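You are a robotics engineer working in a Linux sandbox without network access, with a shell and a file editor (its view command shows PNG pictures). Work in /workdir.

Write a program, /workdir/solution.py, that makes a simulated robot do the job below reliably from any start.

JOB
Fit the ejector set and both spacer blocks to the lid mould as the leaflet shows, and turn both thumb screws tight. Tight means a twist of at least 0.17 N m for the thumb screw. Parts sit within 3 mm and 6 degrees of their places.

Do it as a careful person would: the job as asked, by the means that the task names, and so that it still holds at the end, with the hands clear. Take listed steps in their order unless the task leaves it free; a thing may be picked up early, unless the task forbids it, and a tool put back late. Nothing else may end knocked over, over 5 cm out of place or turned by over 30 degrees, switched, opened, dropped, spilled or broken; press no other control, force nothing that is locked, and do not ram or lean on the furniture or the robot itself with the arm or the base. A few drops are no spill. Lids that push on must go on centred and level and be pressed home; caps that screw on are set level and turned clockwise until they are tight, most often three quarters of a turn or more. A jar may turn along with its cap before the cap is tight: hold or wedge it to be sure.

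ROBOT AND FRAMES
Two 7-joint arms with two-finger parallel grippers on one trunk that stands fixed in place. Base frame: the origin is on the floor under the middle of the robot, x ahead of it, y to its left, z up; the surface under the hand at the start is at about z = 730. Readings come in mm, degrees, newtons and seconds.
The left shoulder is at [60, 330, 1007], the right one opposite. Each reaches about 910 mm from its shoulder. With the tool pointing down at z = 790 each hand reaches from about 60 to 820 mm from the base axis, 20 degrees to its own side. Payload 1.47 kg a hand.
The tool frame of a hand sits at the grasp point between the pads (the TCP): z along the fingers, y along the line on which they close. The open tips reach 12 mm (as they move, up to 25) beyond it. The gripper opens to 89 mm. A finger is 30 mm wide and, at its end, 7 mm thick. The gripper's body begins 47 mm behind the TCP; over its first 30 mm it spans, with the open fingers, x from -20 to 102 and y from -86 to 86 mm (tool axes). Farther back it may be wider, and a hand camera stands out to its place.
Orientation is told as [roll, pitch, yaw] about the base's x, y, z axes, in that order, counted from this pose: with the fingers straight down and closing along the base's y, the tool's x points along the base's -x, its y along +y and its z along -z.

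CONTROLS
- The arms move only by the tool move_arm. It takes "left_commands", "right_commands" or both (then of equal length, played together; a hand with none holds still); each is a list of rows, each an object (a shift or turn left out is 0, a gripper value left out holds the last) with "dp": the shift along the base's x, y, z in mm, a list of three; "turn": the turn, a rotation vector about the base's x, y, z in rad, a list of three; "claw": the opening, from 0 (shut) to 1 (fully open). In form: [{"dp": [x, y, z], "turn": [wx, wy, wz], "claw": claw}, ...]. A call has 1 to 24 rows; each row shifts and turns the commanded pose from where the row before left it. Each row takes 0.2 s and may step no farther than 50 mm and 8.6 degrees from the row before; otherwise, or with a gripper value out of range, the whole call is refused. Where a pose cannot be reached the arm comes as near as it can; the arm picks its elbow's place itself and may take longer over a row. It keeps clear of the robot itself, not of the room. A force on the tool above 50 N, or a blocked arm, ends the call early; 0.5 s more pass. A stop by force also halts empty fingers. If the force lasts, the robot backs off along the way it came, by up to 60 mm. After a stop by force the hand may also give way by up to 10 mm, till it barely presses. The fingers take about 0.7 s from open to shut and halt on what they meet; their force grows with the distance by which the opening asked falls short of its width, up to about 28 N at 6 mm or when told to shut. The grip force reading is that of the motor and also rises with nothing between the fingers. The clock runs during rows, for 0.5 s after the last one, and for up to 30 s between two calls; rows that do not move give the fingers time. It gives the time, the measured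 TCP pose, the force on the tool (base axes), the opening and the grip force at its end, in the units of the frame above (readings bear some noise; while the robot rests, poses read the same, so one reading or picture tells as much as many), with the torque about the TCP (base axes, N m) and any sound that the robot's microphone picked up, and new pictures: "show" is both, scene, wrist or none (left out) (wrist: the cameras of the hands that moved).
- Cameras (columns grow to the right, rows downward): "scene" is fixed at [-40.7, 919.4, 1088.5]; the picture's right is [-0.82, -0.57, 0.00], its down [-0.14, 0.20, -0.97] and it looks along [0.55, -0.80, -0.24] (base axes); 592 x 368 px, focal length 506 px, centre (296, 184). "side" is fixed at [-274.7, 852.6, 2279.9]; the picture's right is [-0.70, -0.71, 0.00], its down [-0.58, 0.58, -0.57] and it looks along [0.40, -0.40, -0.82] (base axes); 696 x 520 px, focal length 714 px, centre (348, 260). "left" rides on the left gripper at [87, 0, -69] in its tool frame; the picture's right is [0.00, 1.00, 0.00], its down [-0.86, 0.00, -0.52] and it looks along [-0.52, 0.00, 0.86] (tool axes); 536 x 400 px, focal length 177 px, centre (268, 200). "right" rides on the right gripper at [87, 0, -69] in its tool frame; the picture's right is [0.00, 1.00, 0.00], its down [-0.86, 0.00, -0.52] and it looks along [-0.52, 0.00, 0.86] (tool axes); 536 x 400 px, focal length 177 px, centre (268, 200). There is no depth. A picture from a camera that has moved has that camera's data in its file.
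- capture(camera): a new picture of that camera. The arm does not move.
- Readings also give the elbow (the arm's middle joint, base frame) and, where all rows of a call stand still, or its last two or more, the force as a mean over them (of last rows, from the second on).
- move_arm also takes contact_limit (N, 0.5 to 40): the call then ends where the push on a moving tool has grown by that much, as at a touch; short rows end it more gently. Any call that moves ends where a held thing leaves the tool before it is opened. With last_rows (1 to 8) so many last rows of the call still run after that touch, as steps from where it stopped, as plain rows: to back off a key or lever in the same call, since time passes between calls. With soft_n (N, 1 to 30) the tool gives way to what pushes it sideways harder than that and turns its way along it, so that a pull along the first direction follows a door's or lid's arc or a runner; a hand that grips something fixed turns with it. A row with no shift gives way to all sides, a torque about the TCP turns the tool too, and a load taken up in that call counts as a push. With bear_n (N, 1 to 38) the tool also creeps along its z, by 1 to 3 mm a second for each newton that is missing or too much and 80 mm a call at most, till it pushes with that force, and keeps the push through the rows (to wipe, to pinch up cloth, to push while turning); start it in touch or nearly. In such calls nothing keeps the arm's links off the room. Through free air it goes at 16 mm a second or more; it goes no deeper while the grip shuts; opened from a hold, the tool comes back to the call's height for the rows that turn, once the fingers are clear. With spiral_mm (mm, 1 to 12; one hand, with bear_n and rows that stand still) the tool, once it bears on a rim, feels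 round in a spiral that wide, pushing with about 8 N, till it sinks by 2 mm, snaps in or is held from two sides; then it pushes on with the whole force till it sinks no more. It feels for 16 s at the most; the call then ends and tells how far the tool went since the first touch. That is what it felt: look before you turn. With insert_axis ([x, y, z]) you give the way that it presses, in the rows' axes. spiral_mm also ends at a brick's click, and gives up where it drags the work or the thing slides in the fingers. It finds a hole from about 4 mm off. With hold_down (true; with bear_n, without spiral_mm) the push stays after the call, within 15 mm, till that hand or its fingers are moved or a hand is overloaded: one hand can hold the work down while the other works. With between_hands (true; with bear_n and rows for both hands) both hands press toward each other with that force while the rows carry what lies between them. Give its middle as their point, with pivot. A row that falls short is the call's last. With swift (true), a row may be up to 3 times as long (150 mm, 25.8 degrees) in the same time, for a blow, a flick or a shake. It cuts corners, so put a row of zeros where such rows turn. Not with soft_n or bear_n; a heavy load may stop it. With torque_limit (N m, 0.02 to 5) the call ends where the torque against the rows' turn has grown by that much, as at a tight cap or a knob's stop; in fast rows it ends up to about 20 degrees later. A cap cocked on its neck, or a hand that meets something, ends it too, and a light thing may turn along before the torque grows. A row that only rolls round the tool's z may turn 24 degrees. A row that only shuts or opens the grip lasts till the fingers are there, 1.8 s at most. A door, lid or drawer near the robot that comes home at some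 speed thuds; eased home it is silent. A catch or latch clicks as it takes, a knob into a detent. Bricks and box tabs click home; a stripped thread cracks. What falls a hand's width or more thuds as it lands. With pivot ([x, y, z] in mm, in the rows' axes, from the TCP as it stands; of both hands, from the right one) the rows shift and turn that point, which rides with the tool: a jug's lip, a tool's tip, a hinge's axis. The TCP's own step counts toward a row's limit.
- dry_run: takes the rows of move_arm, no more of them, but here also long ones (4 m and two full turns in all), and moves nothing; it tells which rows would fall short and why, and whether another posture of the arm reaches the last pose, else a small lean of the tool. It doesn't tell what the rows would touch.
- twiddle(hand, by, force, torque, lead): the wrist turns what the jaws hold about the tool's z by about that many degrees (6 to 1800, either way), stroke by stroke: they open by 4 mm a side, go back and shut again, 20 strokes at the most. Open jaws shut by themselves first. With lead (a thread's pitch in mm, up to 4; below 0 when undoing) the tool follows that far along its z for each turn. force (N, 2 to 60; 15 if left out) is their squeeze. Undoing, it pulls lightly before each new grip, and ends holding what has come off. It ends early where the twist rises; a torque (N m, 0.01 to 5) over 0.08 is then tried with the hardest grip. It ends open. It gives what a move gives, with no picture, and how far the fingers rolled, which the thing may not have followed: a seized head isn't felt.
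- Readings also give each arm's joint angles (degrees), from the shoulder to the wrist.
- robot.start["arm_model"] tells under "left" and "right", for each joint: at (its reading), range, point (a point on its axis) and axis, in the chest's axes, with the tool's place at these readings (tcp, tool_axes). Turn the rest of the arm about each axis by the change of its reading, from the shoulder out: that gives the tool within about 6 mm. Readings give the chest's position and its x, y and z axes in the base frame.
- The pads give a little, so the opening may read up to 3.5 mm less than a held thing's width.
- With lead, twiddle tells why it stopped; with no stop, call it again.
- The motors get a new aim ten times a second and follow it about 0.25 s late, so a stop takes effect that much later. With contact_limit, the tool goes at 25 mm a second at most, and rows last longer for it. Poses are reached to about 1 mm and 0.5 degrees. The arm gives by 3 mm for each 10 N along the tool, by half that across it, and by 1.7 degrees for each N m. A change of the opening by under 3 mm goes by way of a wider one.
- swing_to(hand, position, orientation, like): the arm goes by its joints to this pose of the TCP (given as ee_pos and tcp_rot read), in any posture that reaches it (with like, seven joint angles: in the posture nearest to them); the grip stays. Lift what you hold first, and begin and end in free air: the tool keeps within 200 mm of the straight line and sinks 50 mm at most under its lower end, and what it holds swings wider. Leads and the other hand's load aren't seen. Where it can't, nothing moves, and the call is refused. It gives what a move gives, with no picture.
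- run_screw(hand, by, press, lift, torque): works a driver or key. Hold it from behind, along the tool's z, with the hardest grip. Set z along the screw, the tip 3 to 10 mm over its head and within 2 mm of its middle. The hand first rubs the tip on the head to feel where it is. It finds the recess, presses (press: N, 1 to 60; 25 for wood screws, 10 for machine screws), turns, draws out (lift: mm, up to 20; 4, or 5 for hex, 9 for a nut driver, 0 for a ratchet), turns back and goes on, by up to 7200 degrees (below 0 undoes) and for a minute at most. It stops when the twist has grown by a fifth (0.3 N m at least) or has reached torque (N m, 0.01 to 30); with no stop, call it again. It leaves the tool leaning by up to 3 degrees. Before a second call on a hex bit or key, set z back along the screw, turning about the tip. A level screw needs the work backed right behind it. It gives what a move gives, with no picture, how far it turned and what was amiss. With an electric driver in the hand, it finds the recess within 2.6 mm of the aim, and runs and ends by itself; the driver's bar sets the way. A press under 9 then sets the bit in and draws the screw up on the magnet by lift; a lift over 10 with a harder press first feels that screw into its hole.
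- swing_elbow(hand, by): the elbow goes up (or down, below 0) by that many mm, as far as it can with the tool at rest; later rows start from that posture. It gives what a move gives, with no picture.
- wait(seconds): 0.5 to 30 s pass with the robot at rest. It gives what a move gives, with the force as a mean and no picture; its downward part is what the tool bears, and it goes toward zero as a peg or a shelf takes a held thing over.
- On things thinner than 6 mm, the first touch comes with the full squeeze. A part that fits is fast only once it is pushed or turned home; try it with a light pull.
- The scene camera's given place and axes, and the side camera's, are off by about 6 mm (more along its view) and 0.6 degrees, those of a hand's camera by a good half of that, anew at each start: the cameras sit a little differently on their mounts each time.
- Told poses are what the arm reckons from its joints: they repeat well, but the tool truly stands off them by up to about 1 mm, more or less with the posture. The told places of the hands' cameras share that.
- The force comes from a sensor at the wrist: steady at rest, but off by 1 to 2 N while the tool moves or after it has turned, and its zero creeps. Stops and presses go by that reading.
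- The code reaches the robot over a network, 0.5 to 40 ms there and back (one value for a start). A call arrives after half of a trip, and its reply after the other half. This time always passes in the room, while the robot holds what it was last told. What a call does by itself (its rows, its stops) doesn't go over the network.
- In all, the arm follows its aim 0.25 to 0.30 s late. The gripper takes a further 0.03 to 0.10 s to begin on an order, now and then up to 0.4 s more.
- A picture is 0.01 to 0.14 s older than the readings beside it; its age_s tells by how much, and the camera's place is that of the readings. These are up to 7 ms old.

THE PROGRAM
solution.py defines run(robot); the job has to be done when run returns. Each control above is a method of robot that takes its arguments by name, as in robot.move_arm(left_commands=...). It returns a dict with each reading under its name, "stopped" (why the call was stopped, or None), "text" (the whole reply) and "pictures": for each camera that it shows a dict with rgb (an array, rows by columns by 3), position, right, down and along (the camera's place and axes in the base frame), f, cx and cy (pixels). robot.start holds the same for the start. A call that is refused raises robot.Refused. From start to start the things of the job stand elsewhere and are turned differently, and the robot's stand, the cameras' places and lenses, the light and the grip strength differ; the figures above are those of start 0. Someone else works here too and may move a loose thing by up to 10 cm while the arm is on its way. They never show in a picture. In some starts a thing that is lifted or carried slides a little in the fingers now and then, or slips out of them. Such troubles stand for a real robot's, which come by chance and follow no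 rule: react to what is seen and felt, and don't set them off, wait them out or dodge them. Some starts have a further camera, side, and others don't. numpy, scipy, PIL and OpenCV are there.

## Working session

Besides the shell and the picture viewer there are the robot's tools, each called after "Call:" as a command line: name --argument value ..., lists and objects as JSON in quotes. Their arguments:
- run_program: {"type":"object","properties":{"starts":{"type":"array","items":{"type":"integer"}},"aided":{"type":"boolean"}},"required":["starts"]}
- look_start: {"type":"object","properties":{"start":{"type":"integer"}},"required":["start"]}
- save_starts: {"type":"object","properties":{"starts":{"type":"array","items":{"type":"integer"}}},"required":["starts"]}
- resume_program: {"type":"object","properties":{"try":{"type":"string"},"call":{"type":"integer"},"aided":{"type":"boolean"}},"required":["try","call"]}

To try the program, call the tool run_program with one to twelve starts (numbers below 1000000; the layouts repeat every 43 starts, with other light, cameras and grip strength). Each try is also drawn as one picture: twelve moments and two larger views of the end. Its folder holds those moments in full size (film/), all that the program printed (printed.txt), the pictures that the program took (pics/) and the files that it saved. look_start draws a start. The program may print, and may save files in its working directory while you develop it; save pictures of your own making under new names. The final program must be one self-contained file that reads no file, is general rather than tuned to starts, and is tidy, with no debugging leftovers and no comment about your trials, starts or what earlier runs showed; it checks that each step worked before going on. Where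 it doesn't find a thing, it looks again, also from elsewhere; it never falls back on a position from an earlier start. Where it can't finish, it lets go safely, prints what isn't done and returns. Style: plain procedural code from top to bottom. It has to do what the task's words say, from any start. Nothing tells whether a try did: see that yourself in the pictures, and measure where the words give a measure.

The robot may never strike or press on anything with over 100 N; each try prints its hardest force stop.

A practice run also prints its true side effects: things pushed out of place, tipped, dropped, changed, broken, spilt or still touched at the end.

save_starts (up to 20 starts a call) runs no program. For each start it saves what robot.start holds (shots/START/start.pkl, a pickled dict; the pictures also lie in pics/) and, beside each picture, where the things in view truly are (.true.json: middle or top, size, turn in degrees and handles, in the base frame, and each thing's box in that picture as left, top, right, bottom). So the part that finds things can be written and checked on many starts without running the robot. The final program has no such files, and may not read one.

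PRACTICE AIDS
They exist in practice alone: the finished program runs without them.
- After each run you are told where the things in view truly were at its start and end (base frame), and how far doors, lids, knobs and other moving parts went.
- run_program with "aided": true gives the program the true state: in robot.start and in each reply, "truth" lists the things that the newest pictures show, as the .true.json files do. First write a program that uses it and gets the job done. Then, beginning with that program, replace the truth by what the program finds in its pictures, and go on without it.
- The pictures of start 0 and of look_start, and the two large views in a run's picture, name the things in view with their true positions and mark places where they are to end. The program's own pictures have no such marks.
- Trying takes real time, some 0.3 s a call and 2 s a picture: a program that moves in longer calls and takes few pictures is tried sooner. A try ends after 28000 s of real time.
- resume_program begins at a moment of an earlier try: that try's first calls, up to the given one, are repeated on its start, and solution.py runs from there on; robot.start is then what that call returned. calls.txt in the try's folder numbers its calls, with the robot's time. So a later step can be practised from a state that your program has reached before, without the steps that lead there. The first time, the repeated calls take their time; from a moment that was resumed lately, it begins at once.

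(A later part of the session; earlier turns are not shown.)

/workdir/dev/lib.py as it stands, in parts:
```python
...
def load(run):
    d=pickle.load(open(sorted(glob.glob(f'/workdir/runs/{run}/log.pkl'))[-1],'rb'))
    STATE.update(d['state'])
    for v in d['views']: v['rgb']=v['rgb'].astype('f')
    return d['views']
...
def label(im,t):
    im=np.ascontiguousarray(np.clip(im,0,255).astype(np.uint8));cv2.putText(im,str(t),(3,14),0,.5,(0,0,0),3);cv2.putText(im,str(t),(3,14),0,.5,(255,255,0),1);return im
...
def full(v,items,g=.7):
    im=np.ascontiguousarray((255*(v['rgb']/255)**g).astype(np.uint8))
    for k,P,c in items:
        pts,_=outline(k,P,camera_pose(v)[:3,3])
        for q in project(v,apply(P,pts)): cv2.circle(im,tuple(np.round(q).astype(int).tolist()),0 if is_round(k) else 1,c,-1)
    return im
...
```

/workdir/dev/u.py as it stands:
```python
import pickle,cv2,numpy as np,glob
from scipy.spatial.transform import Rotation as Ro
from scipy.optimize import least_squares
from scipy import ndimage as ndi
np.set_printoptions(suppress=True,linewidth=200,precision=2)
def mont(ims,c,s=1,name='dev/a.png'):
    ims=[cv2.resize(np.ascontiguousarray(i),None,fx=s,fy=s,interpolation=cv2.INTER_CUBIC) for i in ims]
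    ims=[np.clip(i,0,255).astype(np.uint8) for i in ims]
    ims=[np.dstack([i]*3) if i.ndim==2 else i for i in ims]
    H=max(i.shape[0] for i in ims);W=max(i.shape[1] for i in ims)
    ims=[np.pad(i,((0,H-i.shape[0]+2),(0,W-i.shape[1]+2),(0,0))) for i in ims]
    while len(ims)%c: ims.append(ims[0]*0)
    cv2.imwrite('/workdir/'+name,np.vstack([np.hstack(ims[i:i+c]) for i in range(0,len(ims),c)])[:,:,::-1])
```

```bash
cd /workdir && python3 dev/sum.py 014 20 37 | cut -c1-260 | head -90
```

```text
--- runs/014_start20
 cal 0.07 cal 0.09 [S0 0.62/1/1.0 0.61/1/1.0] [s1 0.70/1/1.0 0.41/9/0.9] [S2 0.61/1/1.0 0.44/256/-0.1] [s3 0.76/1/1.0 0.62/1/1.0] [S4 0.70/1/1.0 0.56/1/1.0] [s5 0.76/1/1.0 0.55/2/0.9] [S6 0.57/1/1.0 0.37/1/0.0] [s7 0.75/2/1.0 0.52/2/0.9]
108 guipil: P3.54r c0.75 h[0.82] e3 pu-0.21 c0.74
136 guipil: P0.0r c0.68
   146 ## the guide pillar left the fingers; trying again
      [S8 0.45/0/0.7 0.34/172/0.0] [s9 0.41/1/-0.7 0.31/3/0.7] [s10 0.34/175/0.0 0.32/171/0.0] [s11 0.34/146/0.0 0.34/152/0.0] [S12 0.43/2/-0.8 0.43/101/0.0] [s13 0.40/104/0.0 0.39/91/0.5] [S14 0.45/2/0.8 0.32/251/0.0] [s15 0.24/253/0.4 0.23/255/0.7] [s16 0.23
307 sprsle: P3.02l c0.81 h[0.68] e1 pu-0.27 c0.69 c0.71
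330 sprsle: P1.82r c0.83 h[0.78] e1 pu0.0 c0.77 c0.62
353 pinpla: P5.33l c0.74 h[0.72] e1 pu0.46 c0.64 c0.49 c0.8
377 ejepin: P2.84r c0.79 h[0.78] e1 pu-1.37 pr-0.34 c0.81
406 ejepin: P4.11l c0.72 h[0.64]/slide10.0 e24 pu-6.09 pr1.27 c0.66
535 ejepin: P5.34l c0.75 h[0.71] e1 pu-1.5 pr-0.23 c0.93
563 ejepin: P1.17l c0.74 h[0.7] e2 pu0.37 pr0.33 c0.91
597 bacpla: P4.94r c0.77 h[0.82] e2 pu1.02 pr5.46
   629 ## the back plate is not felt at its height; trying again
      [S17 0.53/1/1.0 0.43/4/1.0] [s18 0.47/1/1.0 0.47/1/1.0] [s19 0.12/254/0.5 0.09/247/0.2] [S20 0.42/4/1.0 0.28/15/1.0] [s21 0.45/1/1.0 0.45/1/1.0] [S22 0.31/2/1.0 0.25/267/0.6] [s23 0.16/278/0.5 0.16/266/0.5] P6.22r c0.75 h[0.85] e1 pu0.71 pr5.46
   747 ## the back plate is not felt at its height; trying again
      [S24 0.44/2/1.0 0.27/153/0.8] [s25 0.47/0/1.0 0.47/0/1.0] [s26 0.15/171/0.1 0.15/171/0.3] [s27 0.18/196/0.5 0.16/204/0.5] [S28 0.42/4/1.0 0.30/10/1.0] [s29 0.48/0/1.0 0.46/0/1.0] [S30 0.32/2/1.0 0.23/10/1.0] [s31 0.47/1/1.0 0.42/1/1.0] P6.11r c0.78 h[0.8
   876 ## the back plate is not felt at its height; trying again
      [S32 0.43/2/1.0 0.36/241/0.8] [s33 0.49/1/1.0 0.46/1/1.0] [s34 0.13/230/0.1 0.10/226/1.0] [s35 0.13/227/0.4 0.11/235/0.4] [S36 0.40/3/1.0 0.29/11/1.0] [s37 0.22/31/0.4 0.19/35/0.4] [S38 0.44/1/1.0 0.32/0/1.0] pr5.56
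   970 ## the back plate is not felt at its height; trying again
      [S39 0.53/0/1.0 0.42/2/1.0] [s40 0.49/1/1.0 0.47/0/1.0] [s41 0.12/257/0.5 0.11/227/0.2] [S42 0.38/4/1.0 0.32/10/1.0] [s43 0.14/50/0.4 0.14/12/1.0] [S44 0.32/0/1.0 0.29/2/1.0] [s45 0.19/243/0.4 0.18/238/0.4] pr5.36
   1074 ## the back plate is not felt at its height; trying again
      [S46 0.41/2/1.0 0.33/241/0.8] [s47 0.46/1/1.0 0.43/2/1.0] [s48 0.10/228/1.0 0.10/233/1.0] [s49 0.14/233/0.5 0.11/207/1.0] [S50 0.40/3/1.0 0.28/11/1.0] [s51 0.46/1/1.0 0.43/0/1.0] [S52 0.34/0/1.0 0.24/11/1.0] [s53 0.45/0/1.0 0.42/1/1.0] P6.22r c0.77 h[0.8
   1201 ## the back plate is not felt at its height; trying again
      [S54 0.53/0/1.0 0.41/1/1.0] [s55 0.50/0/1.0 0.47/0/1.0] [s56 0.14/203/0.2 0.13/232/0.4] [S57 0.42/3/1.0 0.21/8/1.0] [S58 0.32/0/1.0 0.24/291/0.6] [s59 0.19/313/0.2 0.19/302/0.2] P6.13r c0.78 h[0.86] e1 pu0.95 pr5.26
   1315 ## the back plate is not felt at its height; trying again
      [S60 0.44/2/1.0 0.30/170/0.7] [s61 0.50/1/1.0 0.47/1/1.0] [s62 0.14/172/0.8 0.13/171/0.8] [s63 0.11/223/0.8 0.10/227/1.0] [S64 0.42/3/1.0 0.40/4/1.0] [s65 0.24/30/0.4 0.21/33/0.4] [S66 0.42/1/1.0 0.33/2/1.0] pr5.46
   1411 ## the back plate is not felt at its height; trying again
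      [S67 0.52/0/1.0 0.43/1/1.0] [s68 0.49/0/1.0 0.47/0/1.0] [s69 0.15/263/0.5 0.14/257/0.5] [S70 0.43/3/1.0 0.23/11/1.0] [s71 0.44/0/1.0 0.41/1/1.0] [S72 0.33/0/1.0 0.23/299/0.6] [s73 0.21/329/0.2 0.16/292/0.5] [s74 0.21/240/0.4 0.20/237/0.4] pr5.76
   1530 ## the back plate is not felt at its height; trying again
      [S75 0.42/1/1.0 0.33/237/0.8] [s76 0.46/0/1.0 0.43/1/1.0] [s77 0.14/269/0.5 0.13/238/0.5] [s78 0.11/240/0.5 0.10/219/1.0] [S79 0.40/2/1.0 0.32/7/1.0] [S80 0.33/2/1.0 0.23/78/0.6] [s81 0.28/87/0.1 0.27/82/0.1] P6.19r c0.8 h[0.87] e1 pu1.83 pr5.56
   1649 ## the back plate is not felt at its height; trying again
     
   1650 ## Stopping: one back plate could not be fitted. Not fitted: back plate, thumb screw, thumb screw, spacer block, spacer block.
     
   real 3863.76 cpu 777.08
--- runs/014_start37
 cal 0.08 cal 0.07 [S0 0.67/0/1.0 0.54/1/0.0] [s1 0.66/0/1.0 0.49/6/1.0] [S2 0.54/0/0.0 0.42/338/0.2] [s3 0.61/0/0.0 0.50/16/0.0] [S4 0.70/0/1.0 0.60/0/1.0] [s5 0.75/0/1.0 0.51/3/1.0] [S6 0.60/0/1.0 0.36/1/0.0] [s7 0.71/0/1.0 0.52/3/0.9]
108 guipil: P1.22r c0.77 h[0.75] e1 pu0.11 c0.74
132 guipil: P0.18r c0.8 h[0.69] e1 pu-0.19 c0.75
154 sprsle: P2.13l c0.8 h[0.6] e1 pu0.28 c0.61 c0.7
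176 sprsle: P8.65l c0.88 h[0.65] e1 pu-0.1 c0.64 c0.56
198 pinpla: P2.02l c0.71 h[0.78] e1 pu0.35 c0.69 c0.52 c0.8
223 ejepin: P1.05l c0.71 h[0.8] e1 pu-1.55 pr0.21 c0.94
249 ejepin: P0.4l c0.74 h[0.84] e1 pu-1.9 pr0.11 c0.85
276 ejepin: P1.07l c0.79 h[0.82] e1 pu-1.69 pr0.31 c0.93
302 ejepin: P0.4l c0.77 h[0.83] e1 pu-1.55 pr0.31 c0.92
331 bacpla: P4.92r c0.76 h[0.85] e1 pu-1.66 pr0.4 c0.77
359 thuscr: P1.12r c0.77
   370 ## the thumb screw left the fingers; trying again
      [S8 0.60/0/-1.0 0.36/15/0.4] [s9 0.60/0/-1.0 0.36/3/-0.9] P30.0- P30.0-
   389 ## there is no way to take the thumb screw; trying again
      [S10 0.63/0/-1.0 0.37/6/-0.8] [s11 0.58/0/-1.0 0.33/8/-0.8] P30.0- P30.0-
   409 ## there is no way to take the thumb screw; trying again
      [S12 0.62/0/-1.0 0.36/15/0.4] [s13 0.58/0/-1.0 0.37/5/-0.9] P30.0- P30.0-
   429 ## there is no way to take the thumb screw; trying again
      [S14 0.64/0/-1.0 0.40/7/-0.8] [s15 0.58/0/-1.0 0.33/8/-0.8] P30.0- P30.0-
   449 ## there is no way to take the thumb screw; trying again
      [S16 0.64/0/-1.0 0.36/14/0.4] [s17 0.58/0/-1.0 0.39/2/-1.0] P30.0- P30.0-
   469 ## there is no way to take the thumb screw; trying again
      [S18 0.65/0/-1.0 0.36/7/0.8] [s19 0.57/0/-1.0 0.31/8/-0.8] P30.0- P30.0-
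   489 ## there is no way to take the thumb screw; trying again
      [S20 0.63/0/-1.0 0.36/12/0.7] [s21 0.58/0/-1.0 0.34/5/-0.9] P30.0- P30.0-
   509 ## there is no way to take the thumb screw; trying again
      [S22 0.64/0/-1.0 0.40/7/-0.8] [s23 0.58/0/-1.0 0.34/4/-0.9] P30.0- P30.0-
   529 ## there is no way to take the thumb screw; trying again
      [S24 0.63/0/-1.0 0.37/12/0.7] [s25 0.58/0/-1.0 0.33/4/-0.9] P30.0- P30.0-
   549 ## there is no way to take the thumb screw; trying again
     
   550 ## Stopping: one thumb screw could not be fitted. Not fitted: thumb screw, thumb screw, spacer block, spacer block.
     
   real 2059.3 cpu 964.06
```

```bash
cd /workdir && awk '/^406 /,/^445 /' runs/014_start20/log.txt | cut -c1-230; echo ...; awk '/^520 /,/^536 /' runs/014_start20/log.txt | cut -c1-230; awk '/^406 /,/^536 /' runs/014_start20/log.txt | grep ^engage | cut -c1-90 | awk '{print $9}' | tr '\n' ' '; cat dev/marks.py
```

```text
406 780s fit_once/check_place/look r [674.7, -92.1, 890.2] [-0.2, 0.0, -165.0] F [-0.2, 0.0, -0.3] M [-0.01, -0.03, 0.0] w 79.6 0.1
   view 97 after ejector pin ([674.0, -93.0, 788.0], -82.0, 0)
confirm ejector pin 0.81 [0.17, -0.04, 0.0] turn 0.33
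===== ejector pin (26, 48)
plan ejector pin 4.11 ('left', 10, 34, 22, [0.0, 0.0, 80.9], [(165, [0.0, -0.0, 0.0]), (165, [0.0, -0.0, 0.0])])
407 781s park/rise/shift r [673.9, -92.4, 905.8] [-0.2, 0.0, -165.0] F [-0.4, 0.4, -0.1] M [-0.06, -0.07, 0.0] w 79.6 0.0
408 785s take_turn/park/go r [341.1, -444.7, 1000.6] [-0.1, -0.1, 179.4] F [0.0, -0.1, -0.1] M [0.02, 0.0, 0.01] w 79.6 0.0
409 dry_run every row is in reach
410 dry_run every row is in reach
411 788s travel/follow/go l [492.0, 202.3, 881.3] [0.0, 0.1, 165.1] F [-0.1, -0.5, -0.3] M [0.07, -0.01, 0.01] w 34.4 0.2
412 789s travel/follow/go l [492.0, 201.9, 852.8] [-0.1, 0.0, 165.1] F [0.0, -0.2, -0.5] M [0.05, 0.01, 0.02] w 34.4 0.1
413 791s fit_once/take_hold/look l [492.6, 201.1, 853.4] [-0.1, 0.1, 165.1] F [0.0, -0.5, -0.2] M [0.09, 0.02, 0.02] w 34.4 0.0
   view 98 hover ejector pin ([493.0, 202.0, 778.0], -90.0, 0)
confirm ejector pin 0.72 [0.16, 0.18, -0.01] turn 0.47
414 792s fit_once/take_hold/go l [492.2, 202.4, 842.8] [0.2, -0.3, 165.1] F [0.0, 0.0, 0.0] M [-0.02, -0.01, -0.01] w 34.4 0.1
415 794s fit_once/take_hold/go l [492.8, 202.5, 821.6] [0.6, -0.2, 165.1] F [0.1, -0.2, 0.1] M [0.04, 0.02, 0.0] w 34.4 0.0
416 795s fit_once/take_hold/set_opening l [492.8, 202.5, 821.8] [0.6, -0.1, 165.3] F [0.1, -0.0, 0.1] M [-0.02, 0.03, 0.0] w 9.2 28.1
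entry [[0.52, 0.09]]
carry 18 8525 11682 [20.0, 128.0]
417 798s carry/follow/go l [492.9, 203.1, 858.7] [0.6, -0.1, 165.3] F [0.2, 0.0, -0.3] M [0.0, 0.03, 0.0] w 9.2 27.9
418 802s carry/follow/go l [673.2, 19.5, 918.8] [0.6, -0.1, 165.4] F [0.3, 0.0, -0.6] M [0.0, 0.04, -0.01] w 9.5 28.2
419 803s carry/follow/go l [674.3, 3.6, 919.6] [-0.3, 0.2, 164.9] F [0.2, -0.1, -0.5] M [0.02, 0.02, -0.01] w 9.5 28.3
420 804s carry/follow/go l [674.7, 3.2, 916.4] [-0.2, -0.1, 165.4] F [0.1, 0.4, 0.0] M [-0.04, 0.03, 0.0] w 9.5 27.9
421 805s fit_once/check_hold/look l [674.7, 3.5, 916.0] [-0.1, -0.2, 165.4] F [0.1, -0.0, -0.4] M [0.01, 0.04, 0.0] w 9.5 28.2
   view 99 held ejector pin ([666.0, 6.0, 863.0], -90.0, 14)
hold 0.14 0.67 10.0 [0.64] [-0.13, 0.4, -9.97] 0.24
422 806s engage/line_up/go l [674.3, 3.6, 914.0] [0.1, 0.5, 164.9] F [0.2, 0.2, -0.6] M [-0.02, 0.03, 0.0] w 9.5 27.8
423 806s line_up/nudge/shift l [674.4, 3.3, 912.5] [0.1, 0.5, 164.9] F [0.2, -0.3, 0.7] M [0.07, 0.02, -0.01] w 9.5 28.1
424 807s line_up/nudge/shift l [674.4, 3.3, 912.5] [0.1, 0.5, 164.9] F [0.2, -0.2, 0.6] M [0.01, 0.0, 0.0] w 9.5 27.9
425 808s line_up/nudge/shift l [674.4, 3.3, 912.5] [0.1, 0.5, 164.9] F [0.3, -0.1, 0.5] M [0.0, 0.01, 0.0] w 9.5 28.8
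426 809s fit_once/engage/shift l [674.1, 3.1, 912.4] [0.1, 0.5, 164.9] F [0.0, 0.2, 0.6] M [-0.02, -0.03, 0.0] w 9.5 28.1 stopped in row 3 (left hand): the force on the tool changed by as much
engage [0.0, 0.0, 0.0] [-0.23, 0.41, -0.0] depth -2.61 True
427 810s fit_once/engage/shift l [673.8, 3.9, 915.9] [0.1, 0.4, 164.9] F [-0.1, 0.2, -0.7] M [-0.02, -0.02, 0.0] w 9.5 27.9
428 811s engage/line_up/go l [674.2, 3.8, 915.5] [0.4, 0.1, 165.4] F [-0.1, -0.1, -0.1] M [0.01, -0.02, 0.0] w 9.5 28.3
429 812s line_up/nudge/shift l [674.7, 4.3, 912.6] [0.3, 0.0, 165.4] F [0.0, 0.4, 1.0] M [0.01, -0.02, 0.0] w 9.5 27.5
430 813s fit_once/engage/shift l [674.7, 4.3, 912.5] [0.4, 0.0, 165.4] F [0.2, -0.2, 0.4] M [0.0, 0.0, 0.0] w 9.5 28.2 stopped in row 4 (left hand): the force on the tool changed by as much
engage [0.24, -0.4, 0.0] [0.29, -0.43, 0.0] depth -2.71 True
431 814s fit_once/engage/shift l [674.8, 4.4, 915.9] [0.3, 0.0, 165.5] F [0.0, -0.1, -0.5] M [0.01, 0.0, 0.0] w 9.5 28.1
432 814s engage/line_up/go l [675.3, 3.3, 914.8] [0.1, 0.5, 164.9] F [0.2, -0.1, -0.1] M [0.01, 0.03, 0.0] w 9.5 28.2
433 815s line_up/nudge/shift l [675.5, 3.5, 912.5] [0.1, 0.4, 164.9] F [-0.2, 0.3, 0.3] M [-0.01, -0.04, 0.0] w 9.5 27.6
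434 816s fit_once/engage/shift l [675.7, 3.5, 912.4] [0.1, 0.4, 165.0] F [0.0, -0.3, 0.5] M [0.02, -0.02, 0.01] w 9.5 28.5 stopped in row 4 (left hand): the force on the tool changed by as much
engage [-1.11, -0.25, -0.0] [-1.52, -0.39, -0.0] depth -2.61 True
435 817s fit_once/engage/shift l [675.5, 3.7, 916.3] [0.1, 0.5, 165.0] F [-0.1, 0.0, -0.2] M [0.0, -0.02, -0.01] w 9.5 27.9
436 818s engage/line_up/go l [673.5, 3.2, 914.7] [0.4, 0.0, 165.0] F [0.0, 0.0, 0.0] M [0.0, 0.0, 0.01] w 9.5 27.5
437 819s line_up/nudge/shift l [673.0, 3.7, 912.1] [0.4, 0.0, 165.0] F [0.0, 0.1, 0.0] M [-0.03, 0.01, 0.0] w 9.5 28.0
438 820s line_up/nudge/shift l [673.0, 3.7, 912.1] [0.4, 0.0, 165.0] F [0.1, 0.0, 0.6] M [0.0, 0.03, 0.0] w 9.5 27.9
439 820s line_up/nudge/shift l [673.0, 3.7, 912.1] [0.4, 0.0, 165.0] F [0.1, -0.1, 0.6] M [0.01, 0.02, 0.0] w 9.5 28.0
440 822s fit_once/engage/shift l [673.2, 3.7, 911.9] [0.4, 0.0, 165.0] F [0.2, 0.1, 0.6] M [-0.04, 0.0, 0.0] w 9.5 28.0 stopped in row 5 (left hand): the force on the tool changed by as much
engage [1.39, 0.48, -0.0] [1.58, 0.53, -0.0] depth -2.11 True
441 822s fit_once/engage/shift l [673.2, 3.9, 916.2] [0.4, 0.0, 165.0] F [0.0, 0.1, -0.2] M [0.0, 0.0, 0.01] w 9.5 27.8
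442 823s engage/line_up/go l [674.6, 2.7, 913.4] [0.4, 0.0, 165.0] F [0.1, 0.1, 0.0] M [-0.03, 0.02, 0.0] w 9.5 27.4
443 824s line_up/nudge/shift l [673.6, 2.5, 912.7] [0.2, 0.3, 165.5] F [0.0, -0.1, -0.3] M [0.02, -0.02, 0.01] w 9.5 28.4
444 826s fit_once/engage/shift l [674.6, 2.1, 911.6] [0.1, 0.4, 165.5] F [0.3, 0.0, 0.7] M [-0.04, 0.0, 0.0] w 9.5 28.7 stopped in row 5 (left hand): the force on the tool changed by as much
engage [0.11, 1.36, -0.0] [-0.81, 1.24, 0.0] depth -1.81 True
445 826s fit_once/engage/shift l [674.5, 2.1, 915.8] [0.1, 0.4, 165.5] F [0.2, 0.0, -0.5] M [0.0, 0.02, 0.0] w 9.5 27.8
...
520 901s fit_once/engage/shift l [674.7, 4.9, 906.0] [0.1, 0.4, 165.1] F [0.9, -0.2, 3.3] M [0.01, 0.01, 0.0] w 9.5 27.6
engage [1.04, -2.02, -0.0] [-0.19, -1.49, -0.0] depth 3.79 False
521 903s fit_once/engage/shift l [673.7, 5.8, 908.3] [0.1, 0.3, 165.1] F [0.0, 0.2, -0.3] M [-0.04, 0.0, 0.0] w 9.5 27.8
522 904s engage/line_up/go l [676.8, 1.7, 914.1] [0.1, 0.3, 165.1] F [0.1, -0.1, -0.3] M [0.02, 0.01, 0.01] w 9.5 27.6
523 905s line_up/nudge/shift l [676.6, 2.3, 912.4] [0.1, 0.2, 165.1] F [-0.1, 0.1, 0.1] M [-0.01, -0.02, -0.01] w 9.5 28.2
524 907s fit_once/engage/shift l [676.8, 1.7, 905.8] [0.1, 0.3, 165.0] F [0.5, 0.1, 2.6] M [-0.02, 0.0, 0.0] w 9.5 28.2
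engage [-2.48, 0.59, -0.0] [-2.88, 1.07, -0.0] depth 3.99 False
525 908s fit_once/engage/shift l [678.1, 1.9, 904.8] [0.5, 0.3, 165.1] F [1.4, -0.4, 3.9] M [0.01, -0.01, 0.0] w 9.5 27.8
engage [-2.48, 0.59, -0.0] [-4.09, 1.17, -0.0] depth 4.99 False
526 911s push_home/nudge/shift l [671.9, 3.7, 857.7] [0.5, 0.0, 165.0] F [0.1, -0.1, -0.1] M [0.03, 0.03, 0.0] w 9.5 27.7
push -6.09 [2.36, 0.8, -0.0] False
527 912s fit_once/let_go/set_opening l [672.6, 4.8, 858.7] [0.5, 0.0, 165.0] F [0.2, -0.1, -0.2] M [0.03, 0.0, 0.0] w 18.4 0.1
528 913s travel/follow/go l [671.8, 4.9, 880.4] [0.4, -0.1, 165.1] F [-0.1, -0.2, -0.7] M [0.04, -0.01, 0.0] w 18.4 0.0
529 915s travel/follow/go l [682.5, 3.1, 885.0] [0.3, 15.3, -179.5] F [0.1, 0.0, 0.3] M [-0.01, 0.02, -0.01] w 0.0 22.5
530 917s travel/follow/go l [682.4, 4.1, 875.6] [-0.2, 15.1, 179.9] F [0.1, -0.1, 0.3] M [0.02, 0.01, -0.01] w 0.0 22.7
531 917s fit_once/press_home/go l [681.6, 4.0, 871.7] [-0.1, 14.7, -179.6] F [0.1, 0.0, 0.4] M [-0.01, 0.03, -0.01] w 0.0 23.1
532 920s fit_once/press_home/go l [684.4, 3.7, 851.7] [0.2, 15.5, -179.8] F [2.8, 0.3, 4.9] M [0.01, -0.09, 0.01] w 0.0 21.8
press ejector pin 1.27
533 921s check_place/rise/shift l [681.1, 3.7, 890.2] [0.0, 15.0, -179.9] F [-0.3, 0.1, -0.6] M [-0.01, -0.08, 0.0] w 0.0 22.7
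534 922s fit_once/check_place/set_opening l [681.6, 3.8, 891.0] [0.0, 15.0, -179.9] F [-0.2, -0.0, -0.4] M [0.01, -0.06, 0.0] w 79.6 0.1
535 923s fit_once/check_place/look l [681.6, 3.8, 891.0] [0.0, 15.0, -179.9] F [-0.2, -0.1, -0.5] M [0.01, -0.05, 0.0] w 79.6 0.1
   view 100 after ejector pin ([639.0, 13.0, 827.0], -107.0, 90)
confirm ejector pin 0.66 [-0.36, 0.23, 0.01] turn 0.73
===== ejector pin (-26, -48)
plan ejector pin 5.34 ('left', 10, 34, 30, [2.8, 0.0, 80.5], [(165, [-4.0, -14.0, 0.0]), (165, [-4.0, -14.0, 0.0])])
536 dry_run every row is in reach
-2.61 -2.71 -2.61 -2.11 -1.81 -1.71 -1.41 -1.41 -1.21 -1.11 -0.61 -0.31 -0.51 -0.11 0.29 0.69 1.29 1.69 1.79 2.39 3.19 3.79 3.99 4.99 exec(open('/workdir/dev/lib.py').read())
V=load(sys.argv[1]);ims=[]
for i,v in enumerate(V):
    if len(sys.argv)>2 and not any((a==str(i)) if a.isdigit() else a in (v['tag'] or '') for a in sys.argv[2:]): continue
    for k,a,b,o in v.get('marks',[]):
        try: ims.append(label(overlay(v,[(k,a,Rd),(k,b,G)],others=o,gain=1.4,size=260,pad=12),f"{i} {v['tag']}"))
        except Exception as e: print(i,e)
mont(ims,min(7,len(ims)))
```

```bash
cd /workdir && python3 - <<'EOF'
exec(open('/workdir/dev/lib.py').read())
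V=load('014_start20');ims=[]
for i in (96,99,100,102):
    v=V[i]
    ims.append(label(full(v,[(k,b,G) for k,a,b,o in v.get('marks',[])][:1]),f"{i} {v['tag']}"))
    ims.append(cv2.resize(full(v,[])[130:330,134:402],None,fx=2,fy=2,interpolation=cv2.INTER_CUBIC))
mont(ims,4)
EOF
```

```text
(no output)
```

View /workdir/dev/a.png

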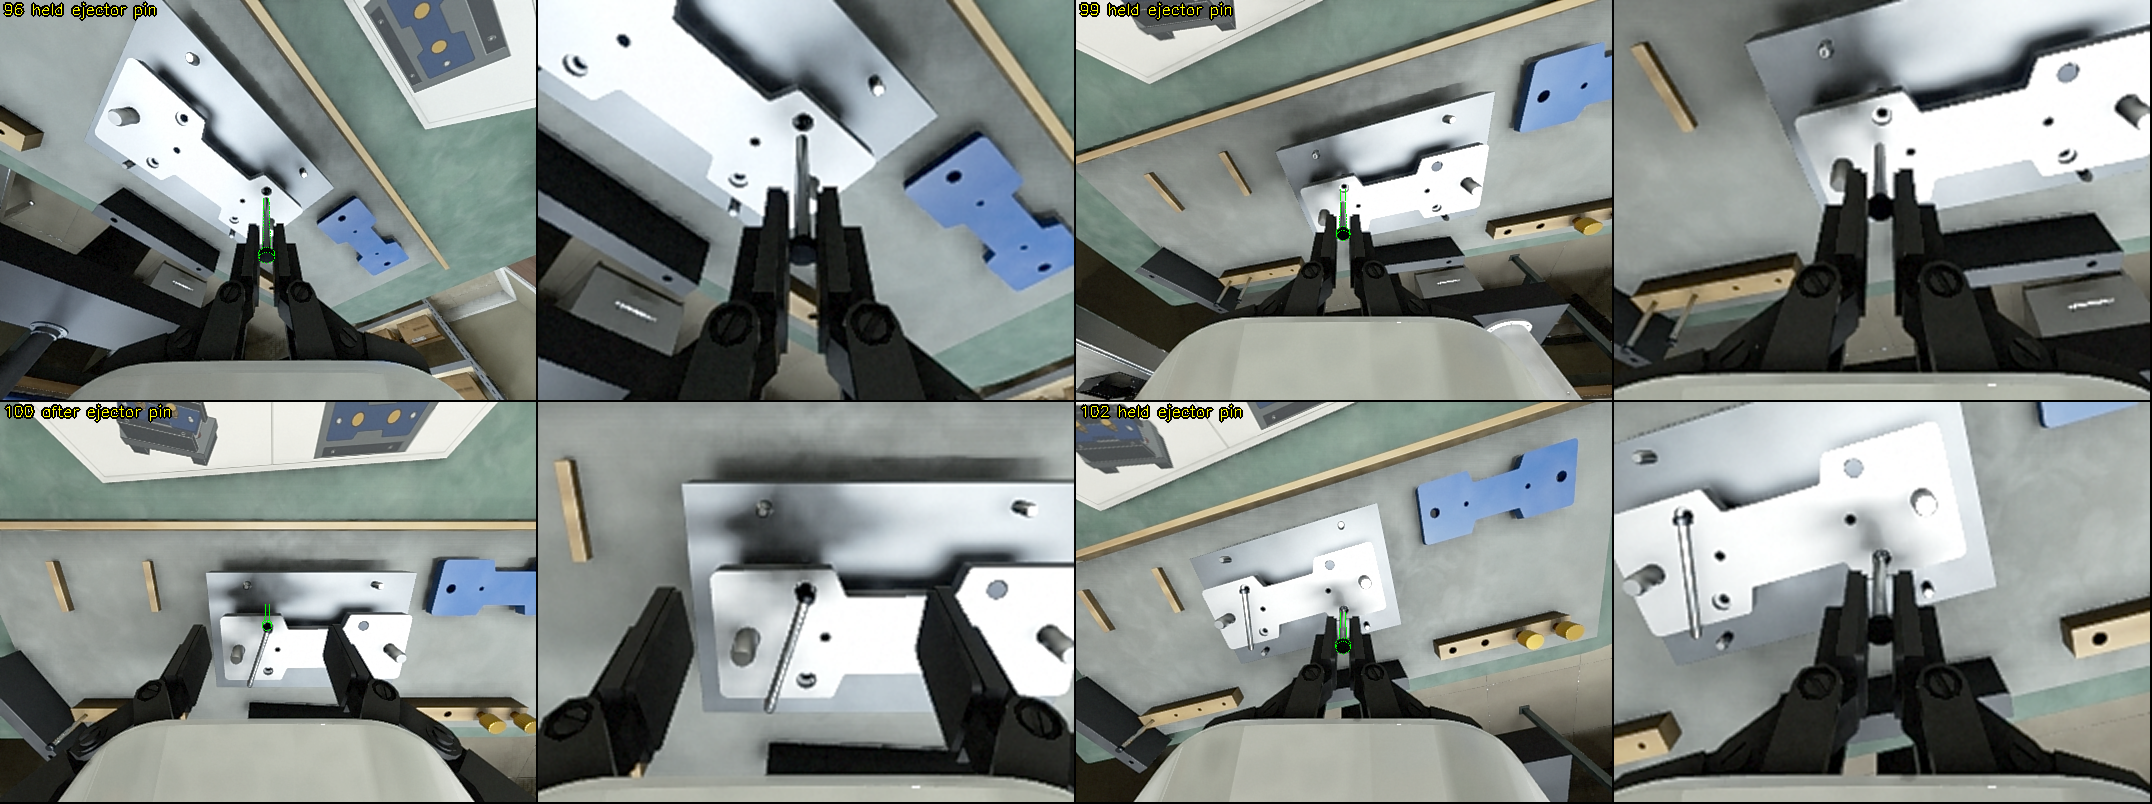

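```bash
cd /workdir && for f in runs/0*/log.txt; do grep -B1 -E '^hold ' $f | grep -v '^--' | paste - - | awk -v f=$f '{n=split($0,a,"hold "); split(a[2],b," "); if (b[3]!="0.0" || a[1] !~ /, [012]\)/) print f, $0}' | cut -c6-190; done; python3 dev/sum.py 014 20 | sed -n 6p
```

```text
009_start3/log.txt    view 29 held guide pillar ([598.0, 83.0, 843.0], -60.0, 0)	hold [0.72, 0.74] [0.39, 0.26, -0.01] [-0.15, 0.45, -0.0]
009_start3/log.txt    view 35 held guide pillar ([598.0, -73.0, 843.0], -75.0, 0)	hold [0.81, 0.82] [0.21, 0.07, 0.0] [-0.03, 0.16, -0.0]
009_start3/log.txt    view 41 held spring sleeve ([598.0, 83.0, 867.0], -105.0, 1)	hold [0.54, 0.58] [-0.29, 0.05, -0.0] [0.0, 0.85, 0.0]
009_start3/log.txt    view 47 held spring sleeve ([600.0, -72.0, 867.0], 59.0, 0)	hold [0.78, 0.81] [-0.26, 0.06, 0.05] [-0.05, 0.19, -0.0]
009_start3/log.txt    view 53 held pin plate ([598.0, 4.0, 860.0], -90.0, 0)	hold [0.76, 0.78] [-0.06, 0.16, 0.2] [0.1, 0.17, 0.04]
009_start3/log.txt    view 59 held ejector pin ([624.0, -43.0, 870.0], -120.0, 1)	hold [0.83, 0.83] [-0.44, 0.12, -0.01] [-0.07, -0.23, 0.0]
009_start3/log.txt    view 65 held ejector pin ([624.0, 54.0, 869.0], -120.0, 0)	hold [0.66, 0.67] [-0.06, 0.07, 0.05] [-0.06, -0.22, 0.0]
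009_start3/log.txt    view 71 held ejector pin ([573.0, -43.0, 870.0], -134.0, 1)	hold [0.67, 0.66] [0.29, -0.46, 0.01] [0.36, 0.2, -0.0]
009_start3/log.txt    view 77 held ejector pin ([571.0, 53.0, 870.0], -119.0, 0)	hold [0.74, 0.74] [-0.0, 0.14, 0.0] [-0.07, 0.04, -0.0]
009_start3/log.txt    view 83 held back plate ([597.0, 7.0, 861.0], -90.0, 0)	hold [0.84, 0.84] [-0.09, -0.0, -0.06] [0.22, -0.02, 0.06]
009_start3/log.txt    view 89 held thumb screw ([598.0, 44.0, 868.0], -105.0, 1)	hold [0.48, 0.53] [0.42, 0.05, -0.0] [-0.04, 1.04, 0.0]
009_start3/log.txt    view 95 held thumb screw ([598.0, -32.0, 868.0], -60.0, 0)	hold [0.6, 0.6] [0.35, -0.05, -0.0] [0.07, 0.89, -0.0]
009_start3/log.txt    view 101 held spacer block ([661.0, 5.0, 844.0], 90.0, 0)	hold [0.82, 0.84] [-0.08, 0.04, 0.23] [0.17, -0.04, 0.08]
009_start3/log.txt    view 107 held spacer block ([535.0, 6.0, 845.0], 90.0, 0)	hold [0.84, 0.83] [0.24, -0.01, -0.07] [-0.04, -0.03, 0.07]
009_start38/log.txt    view 29 held guide pillar ([497.0, 83.0, 843.0], -60.0, 0)	hold [0.74, 0.73] [-0.42, 0.11, 0.01] [-0.11, -0.41, -0.0]
009_start38/log.txt    view 35 held guide pillar ([499.0, -72.0, 843.0], -74.0, 0)	hold [0.82, 0.81] [-0.01, 0.1, -0.03] [-0.07, 0.09, -0.0]
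009_start38/log.txt    view 41 held spring sleeve ([497.0, 82.0, 866.0], -75.0, 0)	hold [0.48, 0.52] [-0.28, 0.02, -0.01] [0.02, 1.01, -0.0]
009_start38/log.txt    view 47 held spring sleeve ([499.0, -73.0, 866.0], -120.0, 0)	hold [0.68, 0.75] [-0.37, -0.01, -0.01] [-0.05, 0.62, 0.0]
009_start38/log.txt    view 53 held pin plate ([499.0, 6.0, 861.0], -90.0, 1)	hold [0.78, 0.8] [-0.22, 0.01, 0.23] [-0.22, -0.47, 0.01]
009_start38/log.txt    view 59 held ejector pin ([524.0, -43.0, 870.0], -96.0, 0)	hold [0.8, 0.81] [-0.33, -0.23, -0.0] [0.16, -0.16, 0.0]
009_start38/log.txt    view 65 held ejector pin ([525.0, 54.0, 871.0], -90.0, 0)	hold [0.82, 0.82] [-0.29, 0.05, 0.02] [-0.02, -0.19, -0.0]
009_start38/log.txt    view 71 held ejector pin ([473.0, -44.0, 869.0], -148.0, 0)	hold [0.75, 0.75] [-0.05, 0.27, 0.03] [-0.16, -0.08, -0.0]
009_start38/log.txt    view 77 held ejector pin ([473.0, 52.0, 870.0], -135.0, 1)	hold [0.53, 0.53] [0.18, -0.53, -0.0] [0.4, 0.16, -0.0]
009_start38/log.txt    view 83 held back plate ([498.0, 6.0, 861.0], -90.0, 0)	hold [0.85, 0.86] [0.05, -0.03, 0.14] [-0.03, -0.0, -0.02]
009_start38/log.txt    view 89 held thumb screw ([499.0, 43.0, 868.0], -90.0, 0)	hold [0.56, 0.57] [0.06, 0.01, 0.0] [-0.02, 0.27, 0.0]
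009_start38/log.txt    view 95 held thumb screw ([498.0, -33.0, 868.0], -60.0, 0)	hold [0.72, 0.7] [0.43, 0.04, 0.09] [-0.08, 0.57, 0.0]
009_start38/log.txt    view 101 held spacer block ([560.0, 6.0, 844.0], -90.0, 0)	hold [0.84, 0.84] [-0.24, 0.01, 0.08] [-0.1, -0.09, 0.05]
009_start38/log.txt    view 107 held spacer block ([437.0, 5.0, 840.0], -90.0, 0)	hold [0.46, 0.49] [0.34, -0.11, 0.03] [-0.5, -0.13, 0.05]
009_start4/log.txt    view 29 held guide pillar ([447.0, 183.0, 843.0], -45.0, 1)	hold [0.7, 0.68] [-0.21, 0.44, -0.06] [-0.38, 0.07, -0.0]
009_start4/log.txt    view 35 held guide pillar ([448.0, 28.0, 843.0], -91.0, 0)	hold [0.69, 0.69] [0.14, -0.07, -0.02] [0.02, 0.21, 0.0]
009_start4/log.txt    view 41 held spring sleeve ([448.0, 184.0, 866.0], 150.0, 1)	hold [0.62, 0.66] [-0.19, 0.11, 0.01] [0.05, 1.06, -0.0]
009_start4/log.txt    view 47 held spring sleeve ([449.0, 29.0, 865.0], -45.0, 0)	hold [0.77, 0.77] [0.24, 0.0, 0.15] [-0.02, 0.66, 0.0]
009_start4/log.txt    view 53 held pin plate ([448.0, 106.0, 862.0], 90.0, 0)	hold [0.74, 0.75] [-0.33, 0.04, -0.09] [0.07, -0.32, -0.07]
009_start4/log.txt    view 59 held ejector pin ([475.0, 58.0, 871.0], -135.0, 1)	hold [0.78, 0.78] [0.15, 0.62, 0.08] [-0.45, -0.12, -0.0]
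009_start4/log.txt    view 65 held ejector pin ([474.0, 152.0, 869.0], -106.0, 0)	hold [0.81, 0.81] [-0.11, 0.19, 0.06] [-0.13, -0.22, -0.0]
009_start4/log.txt    view 71 held ejector pin ([424.0, 56.0, 870.0], -135.0, 1)	hold [0.65, 0.67] [0.46, -0.17, 0.1] [0.13, 0.06, 0.0]
009_start4/log.txt    view 77 held ejector pin ([423.0, 151.0, 870.0], -135.0, 0)	hold [0.76, 0.77] [0.39, 0.27, 0.1] [-0.2, -0.0, 0.0]
009_start5/log.txt    view 29 held guide pillar ([499.0, 182.0, 842.0], -45.0, 1)	hold [0.79, 0.81] [0.22, -0.03, 0.11] [0.04, -0.12, 0.0]
009_start5/log.txt    view 35 held guide pillar ([498.0, 27.0, 842.0], -45.0, 0)	hold [0.71, 0.73] [0.43, -0.06, 0.1] [0.01, 0.08, 0.0]
009_start5/log.txt    view 41 held spring sleeve ([499.0, 183.0, 866.0], 46.0, 0)	hold [0.69, 0.73] [-0.21, -0.01, 0.03] [-0.01, 0.38, 0.0]
009_start5/log.txt    view 47 held spring sleeve ([499.0, 26.0, 867.0], 59.0, 0)	hold [0.7, 0.7] [0.17, -0.05, 0.08] [0.03, 1.16, 0.0]
009_start5/log.txt    view 53 held pin plate ([497.0, 105.0, 861.0], 90.0, 0)	hold [0.77, 0.77] [0.2, 0.01, -0.02] [-0.1, 0.03, 0.03]
009_start5/log.txt    view 59 held ejector pin ([524.0, 56.0, 869.0], -105.0, 0)	hold [0.81, 0.81] [-0.06, 0.04, 0.01] [-0.04, -0.03, 0.0]
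009_start5/log.txt    view 65 held ejector pin ([525.0, 152.0, 870.0], -105.0, 0)	hold [0.82, 0.82] [-0.11, 0.09, 0.03] [-0.07, -0.12, -0.0]
009_start5/log.txt    view 71 held ejector pin ([471.0, 57.0, 871.0], -150.0, 1)	hold [0.69, 0.74] [-0.07, 0.72, -0.01] [-0.51, -0.0, -0.0]
009_start5/log.txt    view 77 held ejector pin ([472.0, 153.0, 869.0], -150.0, 1)	hold [0.61, 0.64] [0.33, 0.27, 0.08] [-0.22, -0.01, 0.0]
009_start5/log.txt    view 83 held back plate ([498.0, 105.0, 861.0], -90.0, 0)	hold [0.84, 0.85] [-0.25, -0.06, 0.1] [0.14, -0.07, 0.08]
009_start5/log.txt    view 89 held thumb screw ([499.0, 143.0, 868.0], -45.0, 0)	hold [0.65, 0.64] [0.24, -0.01, 0.03] [-0.05, 0.47, -0.0]
009_start5/log.txt    view 95 held thumb screw ([499.0, 68.0, 867.0], -44.0, 1)	hold [0.69, 0.67] [0.23, 0.07, 0.09] [-0.16, 0.11, 0.0]
009_start5/log.txt    view 101 held spacer block ([560.0, 105.0, 845.0], 90.0, 1)	hold [0.86, 0.88] [-0.13, -0.0, 0.13] [0.04, 0.26, -0.02]
009_start5/log.txt    view 107 held spacer block ([436.0, 106.0, 845.0], 90.0, 0)	hold [0.83, 0.83] [-0.03, 0.01, 0.11] [0.01, 0.29, -0.01]
009_start6/log.txt    view 29 held guide pillar ([548.0, 184.0, 843.0], -60.0, 1)	hold [0.74, 0.74] [0.25, -0.04, -0.01] [0.03, 0.3, -0.0]
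009_start6/log.txt    view 35 held guide pillar ([548.0, 28.0, 843.0], -90.0, 0)	hold [0.85, 0.84] [-0.29, 0.04, -0.04] [-0.04, -0.16, -0.0]
009_start6/log.txt    view 41 held spring sleeve ([548.0, 183.0, 866.0], 166.0, 0)	hold [0.63, 0.67] [-0.16, 0.02, 0.02] [0.05, 0.98, 0.0]
009_start6/log.txt    view 47 held spring sleeve ([549.0, 28.0, 866.0], 165.0, 0)	hold [0.59, 0.63] [0.07, -0.01, 0.04] [0.04, 1.34, -0.0]
009_start6/log.txt    view 53 held pin plate ([548.0, 105.0, 860.0], 90.0, 0)	hold [0.73, 0.74] [0.13, -0.05, 0.14] [-0.06, 0.08, -0.05]
009_start6/log.txt    view 59 held ejector pin ([574.0, 58.0, 869.0], -105.0, 1)	hold [0.82, 0.84] [-0.26, -0.34, 0.02] [0.22, -0.18, 0.0]
009_start6/log.txt    view 65 held ejector pin ([573.0, 154.0, 870.0], -120.0, 0)	hold [0.8, 0.8] [-0.22, -0.16, 0.02] [0.13, -0.17, 0.0]
009_start6/log.txt    view 71 held ejector pin ([522.0, 58.0, 870.0], -120.0, 1)	hold [0.74, 0.76] [0.12, -0.21, 0.05] [0.15, -0.03, -0.0]
009_start6/log.txt    view 77 held ejector pin ([521.0, 154.0, 870.0], -105.0, 0)	hold [0.84, 0.84] [-0.07, 0.27, 0.03] [-0.2, -0.09, 0.0]
009_start6/log.txt    view 83 held back plate ([548.0, 105.0, 861.0], -90.0, 1)	hold [0.83, 0.84] [-0.02, -0.01, 0.23] [0.13, 0.35, 0.02]
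009_start6/log.txt    view 89 held thumb screw ([547.0, 144.0, 867.0], -45.0, 0)	hold [0.39, 0.43] [-0.25, 0.02, -0.09] [-0.04, 0.14, -0.0]
009_start6/log.txt    view 95 held thumb screw ([547.0, 67.0, 867.0], -60.0, 0)	hold [0.58, 0.68] [-0.2, 0.01, -0.11] [-0.03, 0.63, 0.0]
009_start6/log.txt    view 101 held spacer block ([610.0, 106.0, 839.0], 90.0, 0)	hold [0.39, 0.41] [-0.65, -0.02, 0.06] [-0.08, -0.8, 0.56]
009_start6/log.txt    view 107 held spacer block ([486.0, 105.0, 845.0], 90.0, 0)	hold [0.8, 0.8] [-0.1, 0.0, 0.05] [0.09, 0.29, 0.08]
009_start7/log.txt    view 29 held guide pillar ([548.0, -16.0, 843.0], -60.0, 1)	hold [0.74, 0.74] [0.01, -0.22, 0.06] [0.22, -0.16, 0.0]
009_start7/log.txt    view 35 held guide pillar ([548.0, -172.0, 843.0], -85.0, 0)	hold [0.68, 0.66] [-0.04, -0.22, 0.06] [0.19, -0.23, 0.0]
009_start7/log.txt    view 41 held spring sleeve ([549.0, -16.0, 867.0], -105.0, 1)	hold [0.65, 0.65] [-0.24, 0.09, 0.05] [0.01, -0.1, -0.0]
009_start7/log.txt    view 47 held spring sleeve ([549.0, -172.0, 866.0], -135.0, 1)	hold [0.75, 0.77] [-0.23, -0.0, 0.02] [0.05, 0.26, 0.0]
009_start7/log.txt    view 53 held pin plate ([548.0, -94.0, 861.0], -89.0, 0)	hold [0.79, 0.79] [-0.02, 0.05, 0.07] [-0.34, -0.04, -0.09]
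009_start7/log.txt    view 59 held ejector pin ([573.0, -144.0, 869.0], -120.0, 0)	hold [0.87, 0.86] [-0.09, -0.21, -0.01] [0.17, 0.02, 0.0]
009_start7/log.txt    view 65 held ejector pin ([573.0, -46.0, 871.0], -105.0, 0)	hold [0.61, 0.6] [0.12, 0.42, -0.01] [-0.31, 0.14, 0.0]
009_start7/log.txt    view 71 held ejector pin ([522.0, -143.0, 870.0], -120.0, 1)	hold [0.77, 0.79] [0.16, -0.53, 0.0] [0.41, 0.16, 0.0]
009_start7/log.txt    view 77 held ejector pin ([521.0, -47.0, 869.0], -105.0, 1)	hold [0.64, 0.68] [0.52, 0.45, 0.1] [-0.32, 0.09, 0.0]
009_start7/log.txt    view 83 held back plate ([548.0, -95.0, 860.0], 90.0, 0)	hold [0.82, 0.84] [-0.16, 0.07, 0.12] [-0.05, 0.03, 0.24]
010_start10/log.txt    view 54 held ejector pin ([475.0, -42.0, 874.0], -105.0, 1)	hold 0.45 0.49 2.5 [0.78] [0.87, 0.48, 0.0] 0.8
010_start10/log.txt    view 57 held ejector pin ([474.0, 53.0, 874.0], -105.0, 1)	hold 0.46 0.5 2.5 [0.81] [-0.1, -0.42, -0.0] 0.38
010_start7/log.txt    view 100 held thumb screw ([549.0, -134.0, 864.0], -60.0, 0)	hold 0.21 0.73 3.0 [0.75] [0.65, 0.09, -3.03] 0.85
010_start9/log.txt    view 85 held spacer block ([486.0, 55.0, 845.0], -90.0, 0)	hold 0.52 0.87 4.5 [0.86] [0.01, -0.44, -4.32] 0.06
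012_start1/log.txt    view 55 held spring sleeve ([498.0, -22.0, 868.0], 129.0, 180)	hold 0.87 0.87 0.0 [0.89] [-0.05, -0.11, -0.6] 0.13
012_start1/log.txt    view 61 held ejector pin ([524.0, 9.0, 874.0], -105.0, 1)	hold 0.44 0.51 2.5 [0.78] [0.15, 0.0, -0.0] 0.21
012_start1/log.txt    view 70 held ejector pin ([473.0, 104.0, 874.0], -135.0, 1)	hold 0.41 0.53 3.0 [0.71] [0.01, -0.45, -0.04] 0.23
012_start1/log.txt    view 86 held thumb screw ([352.0, -35.0, 771.0], -30.0, 90)	hold 0.51 0.51 0.0 [0.5] [-0.14, -0.25, 0.03] 0.15
012_start29/log.txt    view 57 held ejector pin ([574.0, 3.0, 874.0], -105.0, 1)	hold 0.48 0.51 2.5 [0.81] [-0.28, -0.3, -0.05] 0.28
012_start36/log.txt    view 63 held ejector pin ([622.0, 2.0, 875.0], -120.0, 1)	hold 0.41 0.51 2.5 [0.66] [0.31, -0.05, -0.02] 0.22
012_start37/log.txt    view 85 held spacer block ([427.0, -385.0, 853.0], 64.0, 90)	hold 0.82 0.82 0.0 [0.76] [-0.62, -0.07, -0.02] 0.2
012_start37/log.txt    view 87 held spacer block ([436.0, 35.0, 849.0], 90.0, 1)	hold 0.26 0.27 6.0 [0.34] [0.02, 2.15, 0.27] 2.15
012_start37/log.txt    view 88 held spacer block ([443.0, -216.0, 783.0], -60.0, 1)	hold 0.3 0.31 3.5 [0.32] [0.27, -0.61, 0.31] 0.24
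012_start37/log.txt    view 90 held spacer block ([435.0, 34.0, 849.0], 90.0, 0)	hold 0.31 0.37 3.5 [0.3] [0.0, 0.28, -0.2] 0.68
012_start37/log.txt    view 91 held spacer block ([442.0, -215.0, 782.0], -60.0, 0)	hold 0.31 0.39 2.5 [0.3] [-0.21, 0.31, -0.39] 0.4
012_start37/log.txt    view 93 held spacer block ([436.0, 34.0, 849.0], 90.0, 0)	hold 0.31 0.36 3.0 [0.28] [0.02, -0.09, 0.05] 0.33
012_start37/log.txt    view 94 held spacer block ([352.0, 34.0, 783.0], 90.0, 0)	hold 0.34 0.35 2.5 [0.34] [0.02, -0.35, -0.22] 0.39
013_start28/log.txt    view 101 held ejector pin ([575.0, 52.0, 874.0], -136.0, 2)	hold 0.25 0.29 11.0 [0.54] [0.28, -0.31, -0.09] 0.32
014_start20/log.txt    view 99 held ejector pin ([666.0, 6.0, 863.0], -90.0, 14)	hold 0.14 0.67 10.0 [0.64] [-0.13, 0.4, -9.97] 0.24
014_start28/log.txt    view 54 held ejector pin ([573.0, -44.0, 872.0], -90.0, 1)	hold 0.39 0.42 2.5 [0.77] [0.23, -0.31, -0.03] 0.25
014_start28/log.txt    view 57 held ejector pin ([574.0, 53.0, 872.0], -90.0, 1)	hold 0.4 0.44 2.5 [0.84] [0.2, -0.19, -0.03] 0.15
014_start28/log.txt    view 63 held ejector pin ([522.0, 53.0, 872.0], -90.0, 1)	hold 0.13 0.23 3.0 [0.73] [0.32, 0.09, 0.01] 0.25
014_start28/log.txt    view 78 held spacer block ([487.0, 4.0, 843.0], -90.0, 1)	hold 0.55 0.83 3.5 [0.82] [-0.1, -0.56, -4.15] 0.22
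014_start30/log.txt    view 68 held spring sleeve ([548.0, 27.0, 868.0], -113.0, 179)	hold 0.84 0.84 0.0 [0.84] [-0.1, -0.06, -0.13] 0.17
014_start30/log.txt    view 92 held thumb screw ([547.0, 67.0, 868.0], -90.0, 1)	hold 0.55 0.71 2.5 [0.77] [-0.52, -0.22, -2.29] 0.04
014_start7/log.txt    view 76 held thumb screw ([547.0, -58.0, 866.0], -90.0, 0)	hold 0.19 0.58 2.5 [0.61] [0.45, -0.11, -2.6] 0.26
      [S8 0.45/0/0.7 0.34/172/0.0] [s9 0.41/1/-0.7 0.31/3/0.7] [s10 0.34/175/0.0 0.32/171/0.0] [s11 0.34/146/0.0 0.34/152/0.0] [S12 0.43/2/-0.8 0.43/101/0.0] [s13 0.40/104/0.0 0.39/91/0.5] [S14 0.45/2/0.8 0.32/251/0.0] [s15 0.24/253/0.4 0.23/255/0.7] [s16 0.23/217/0.0 0.21/210/0.0] P6.45r c0.36 h[0.91] e1 pu1.11 pr0.06 c0.75
```

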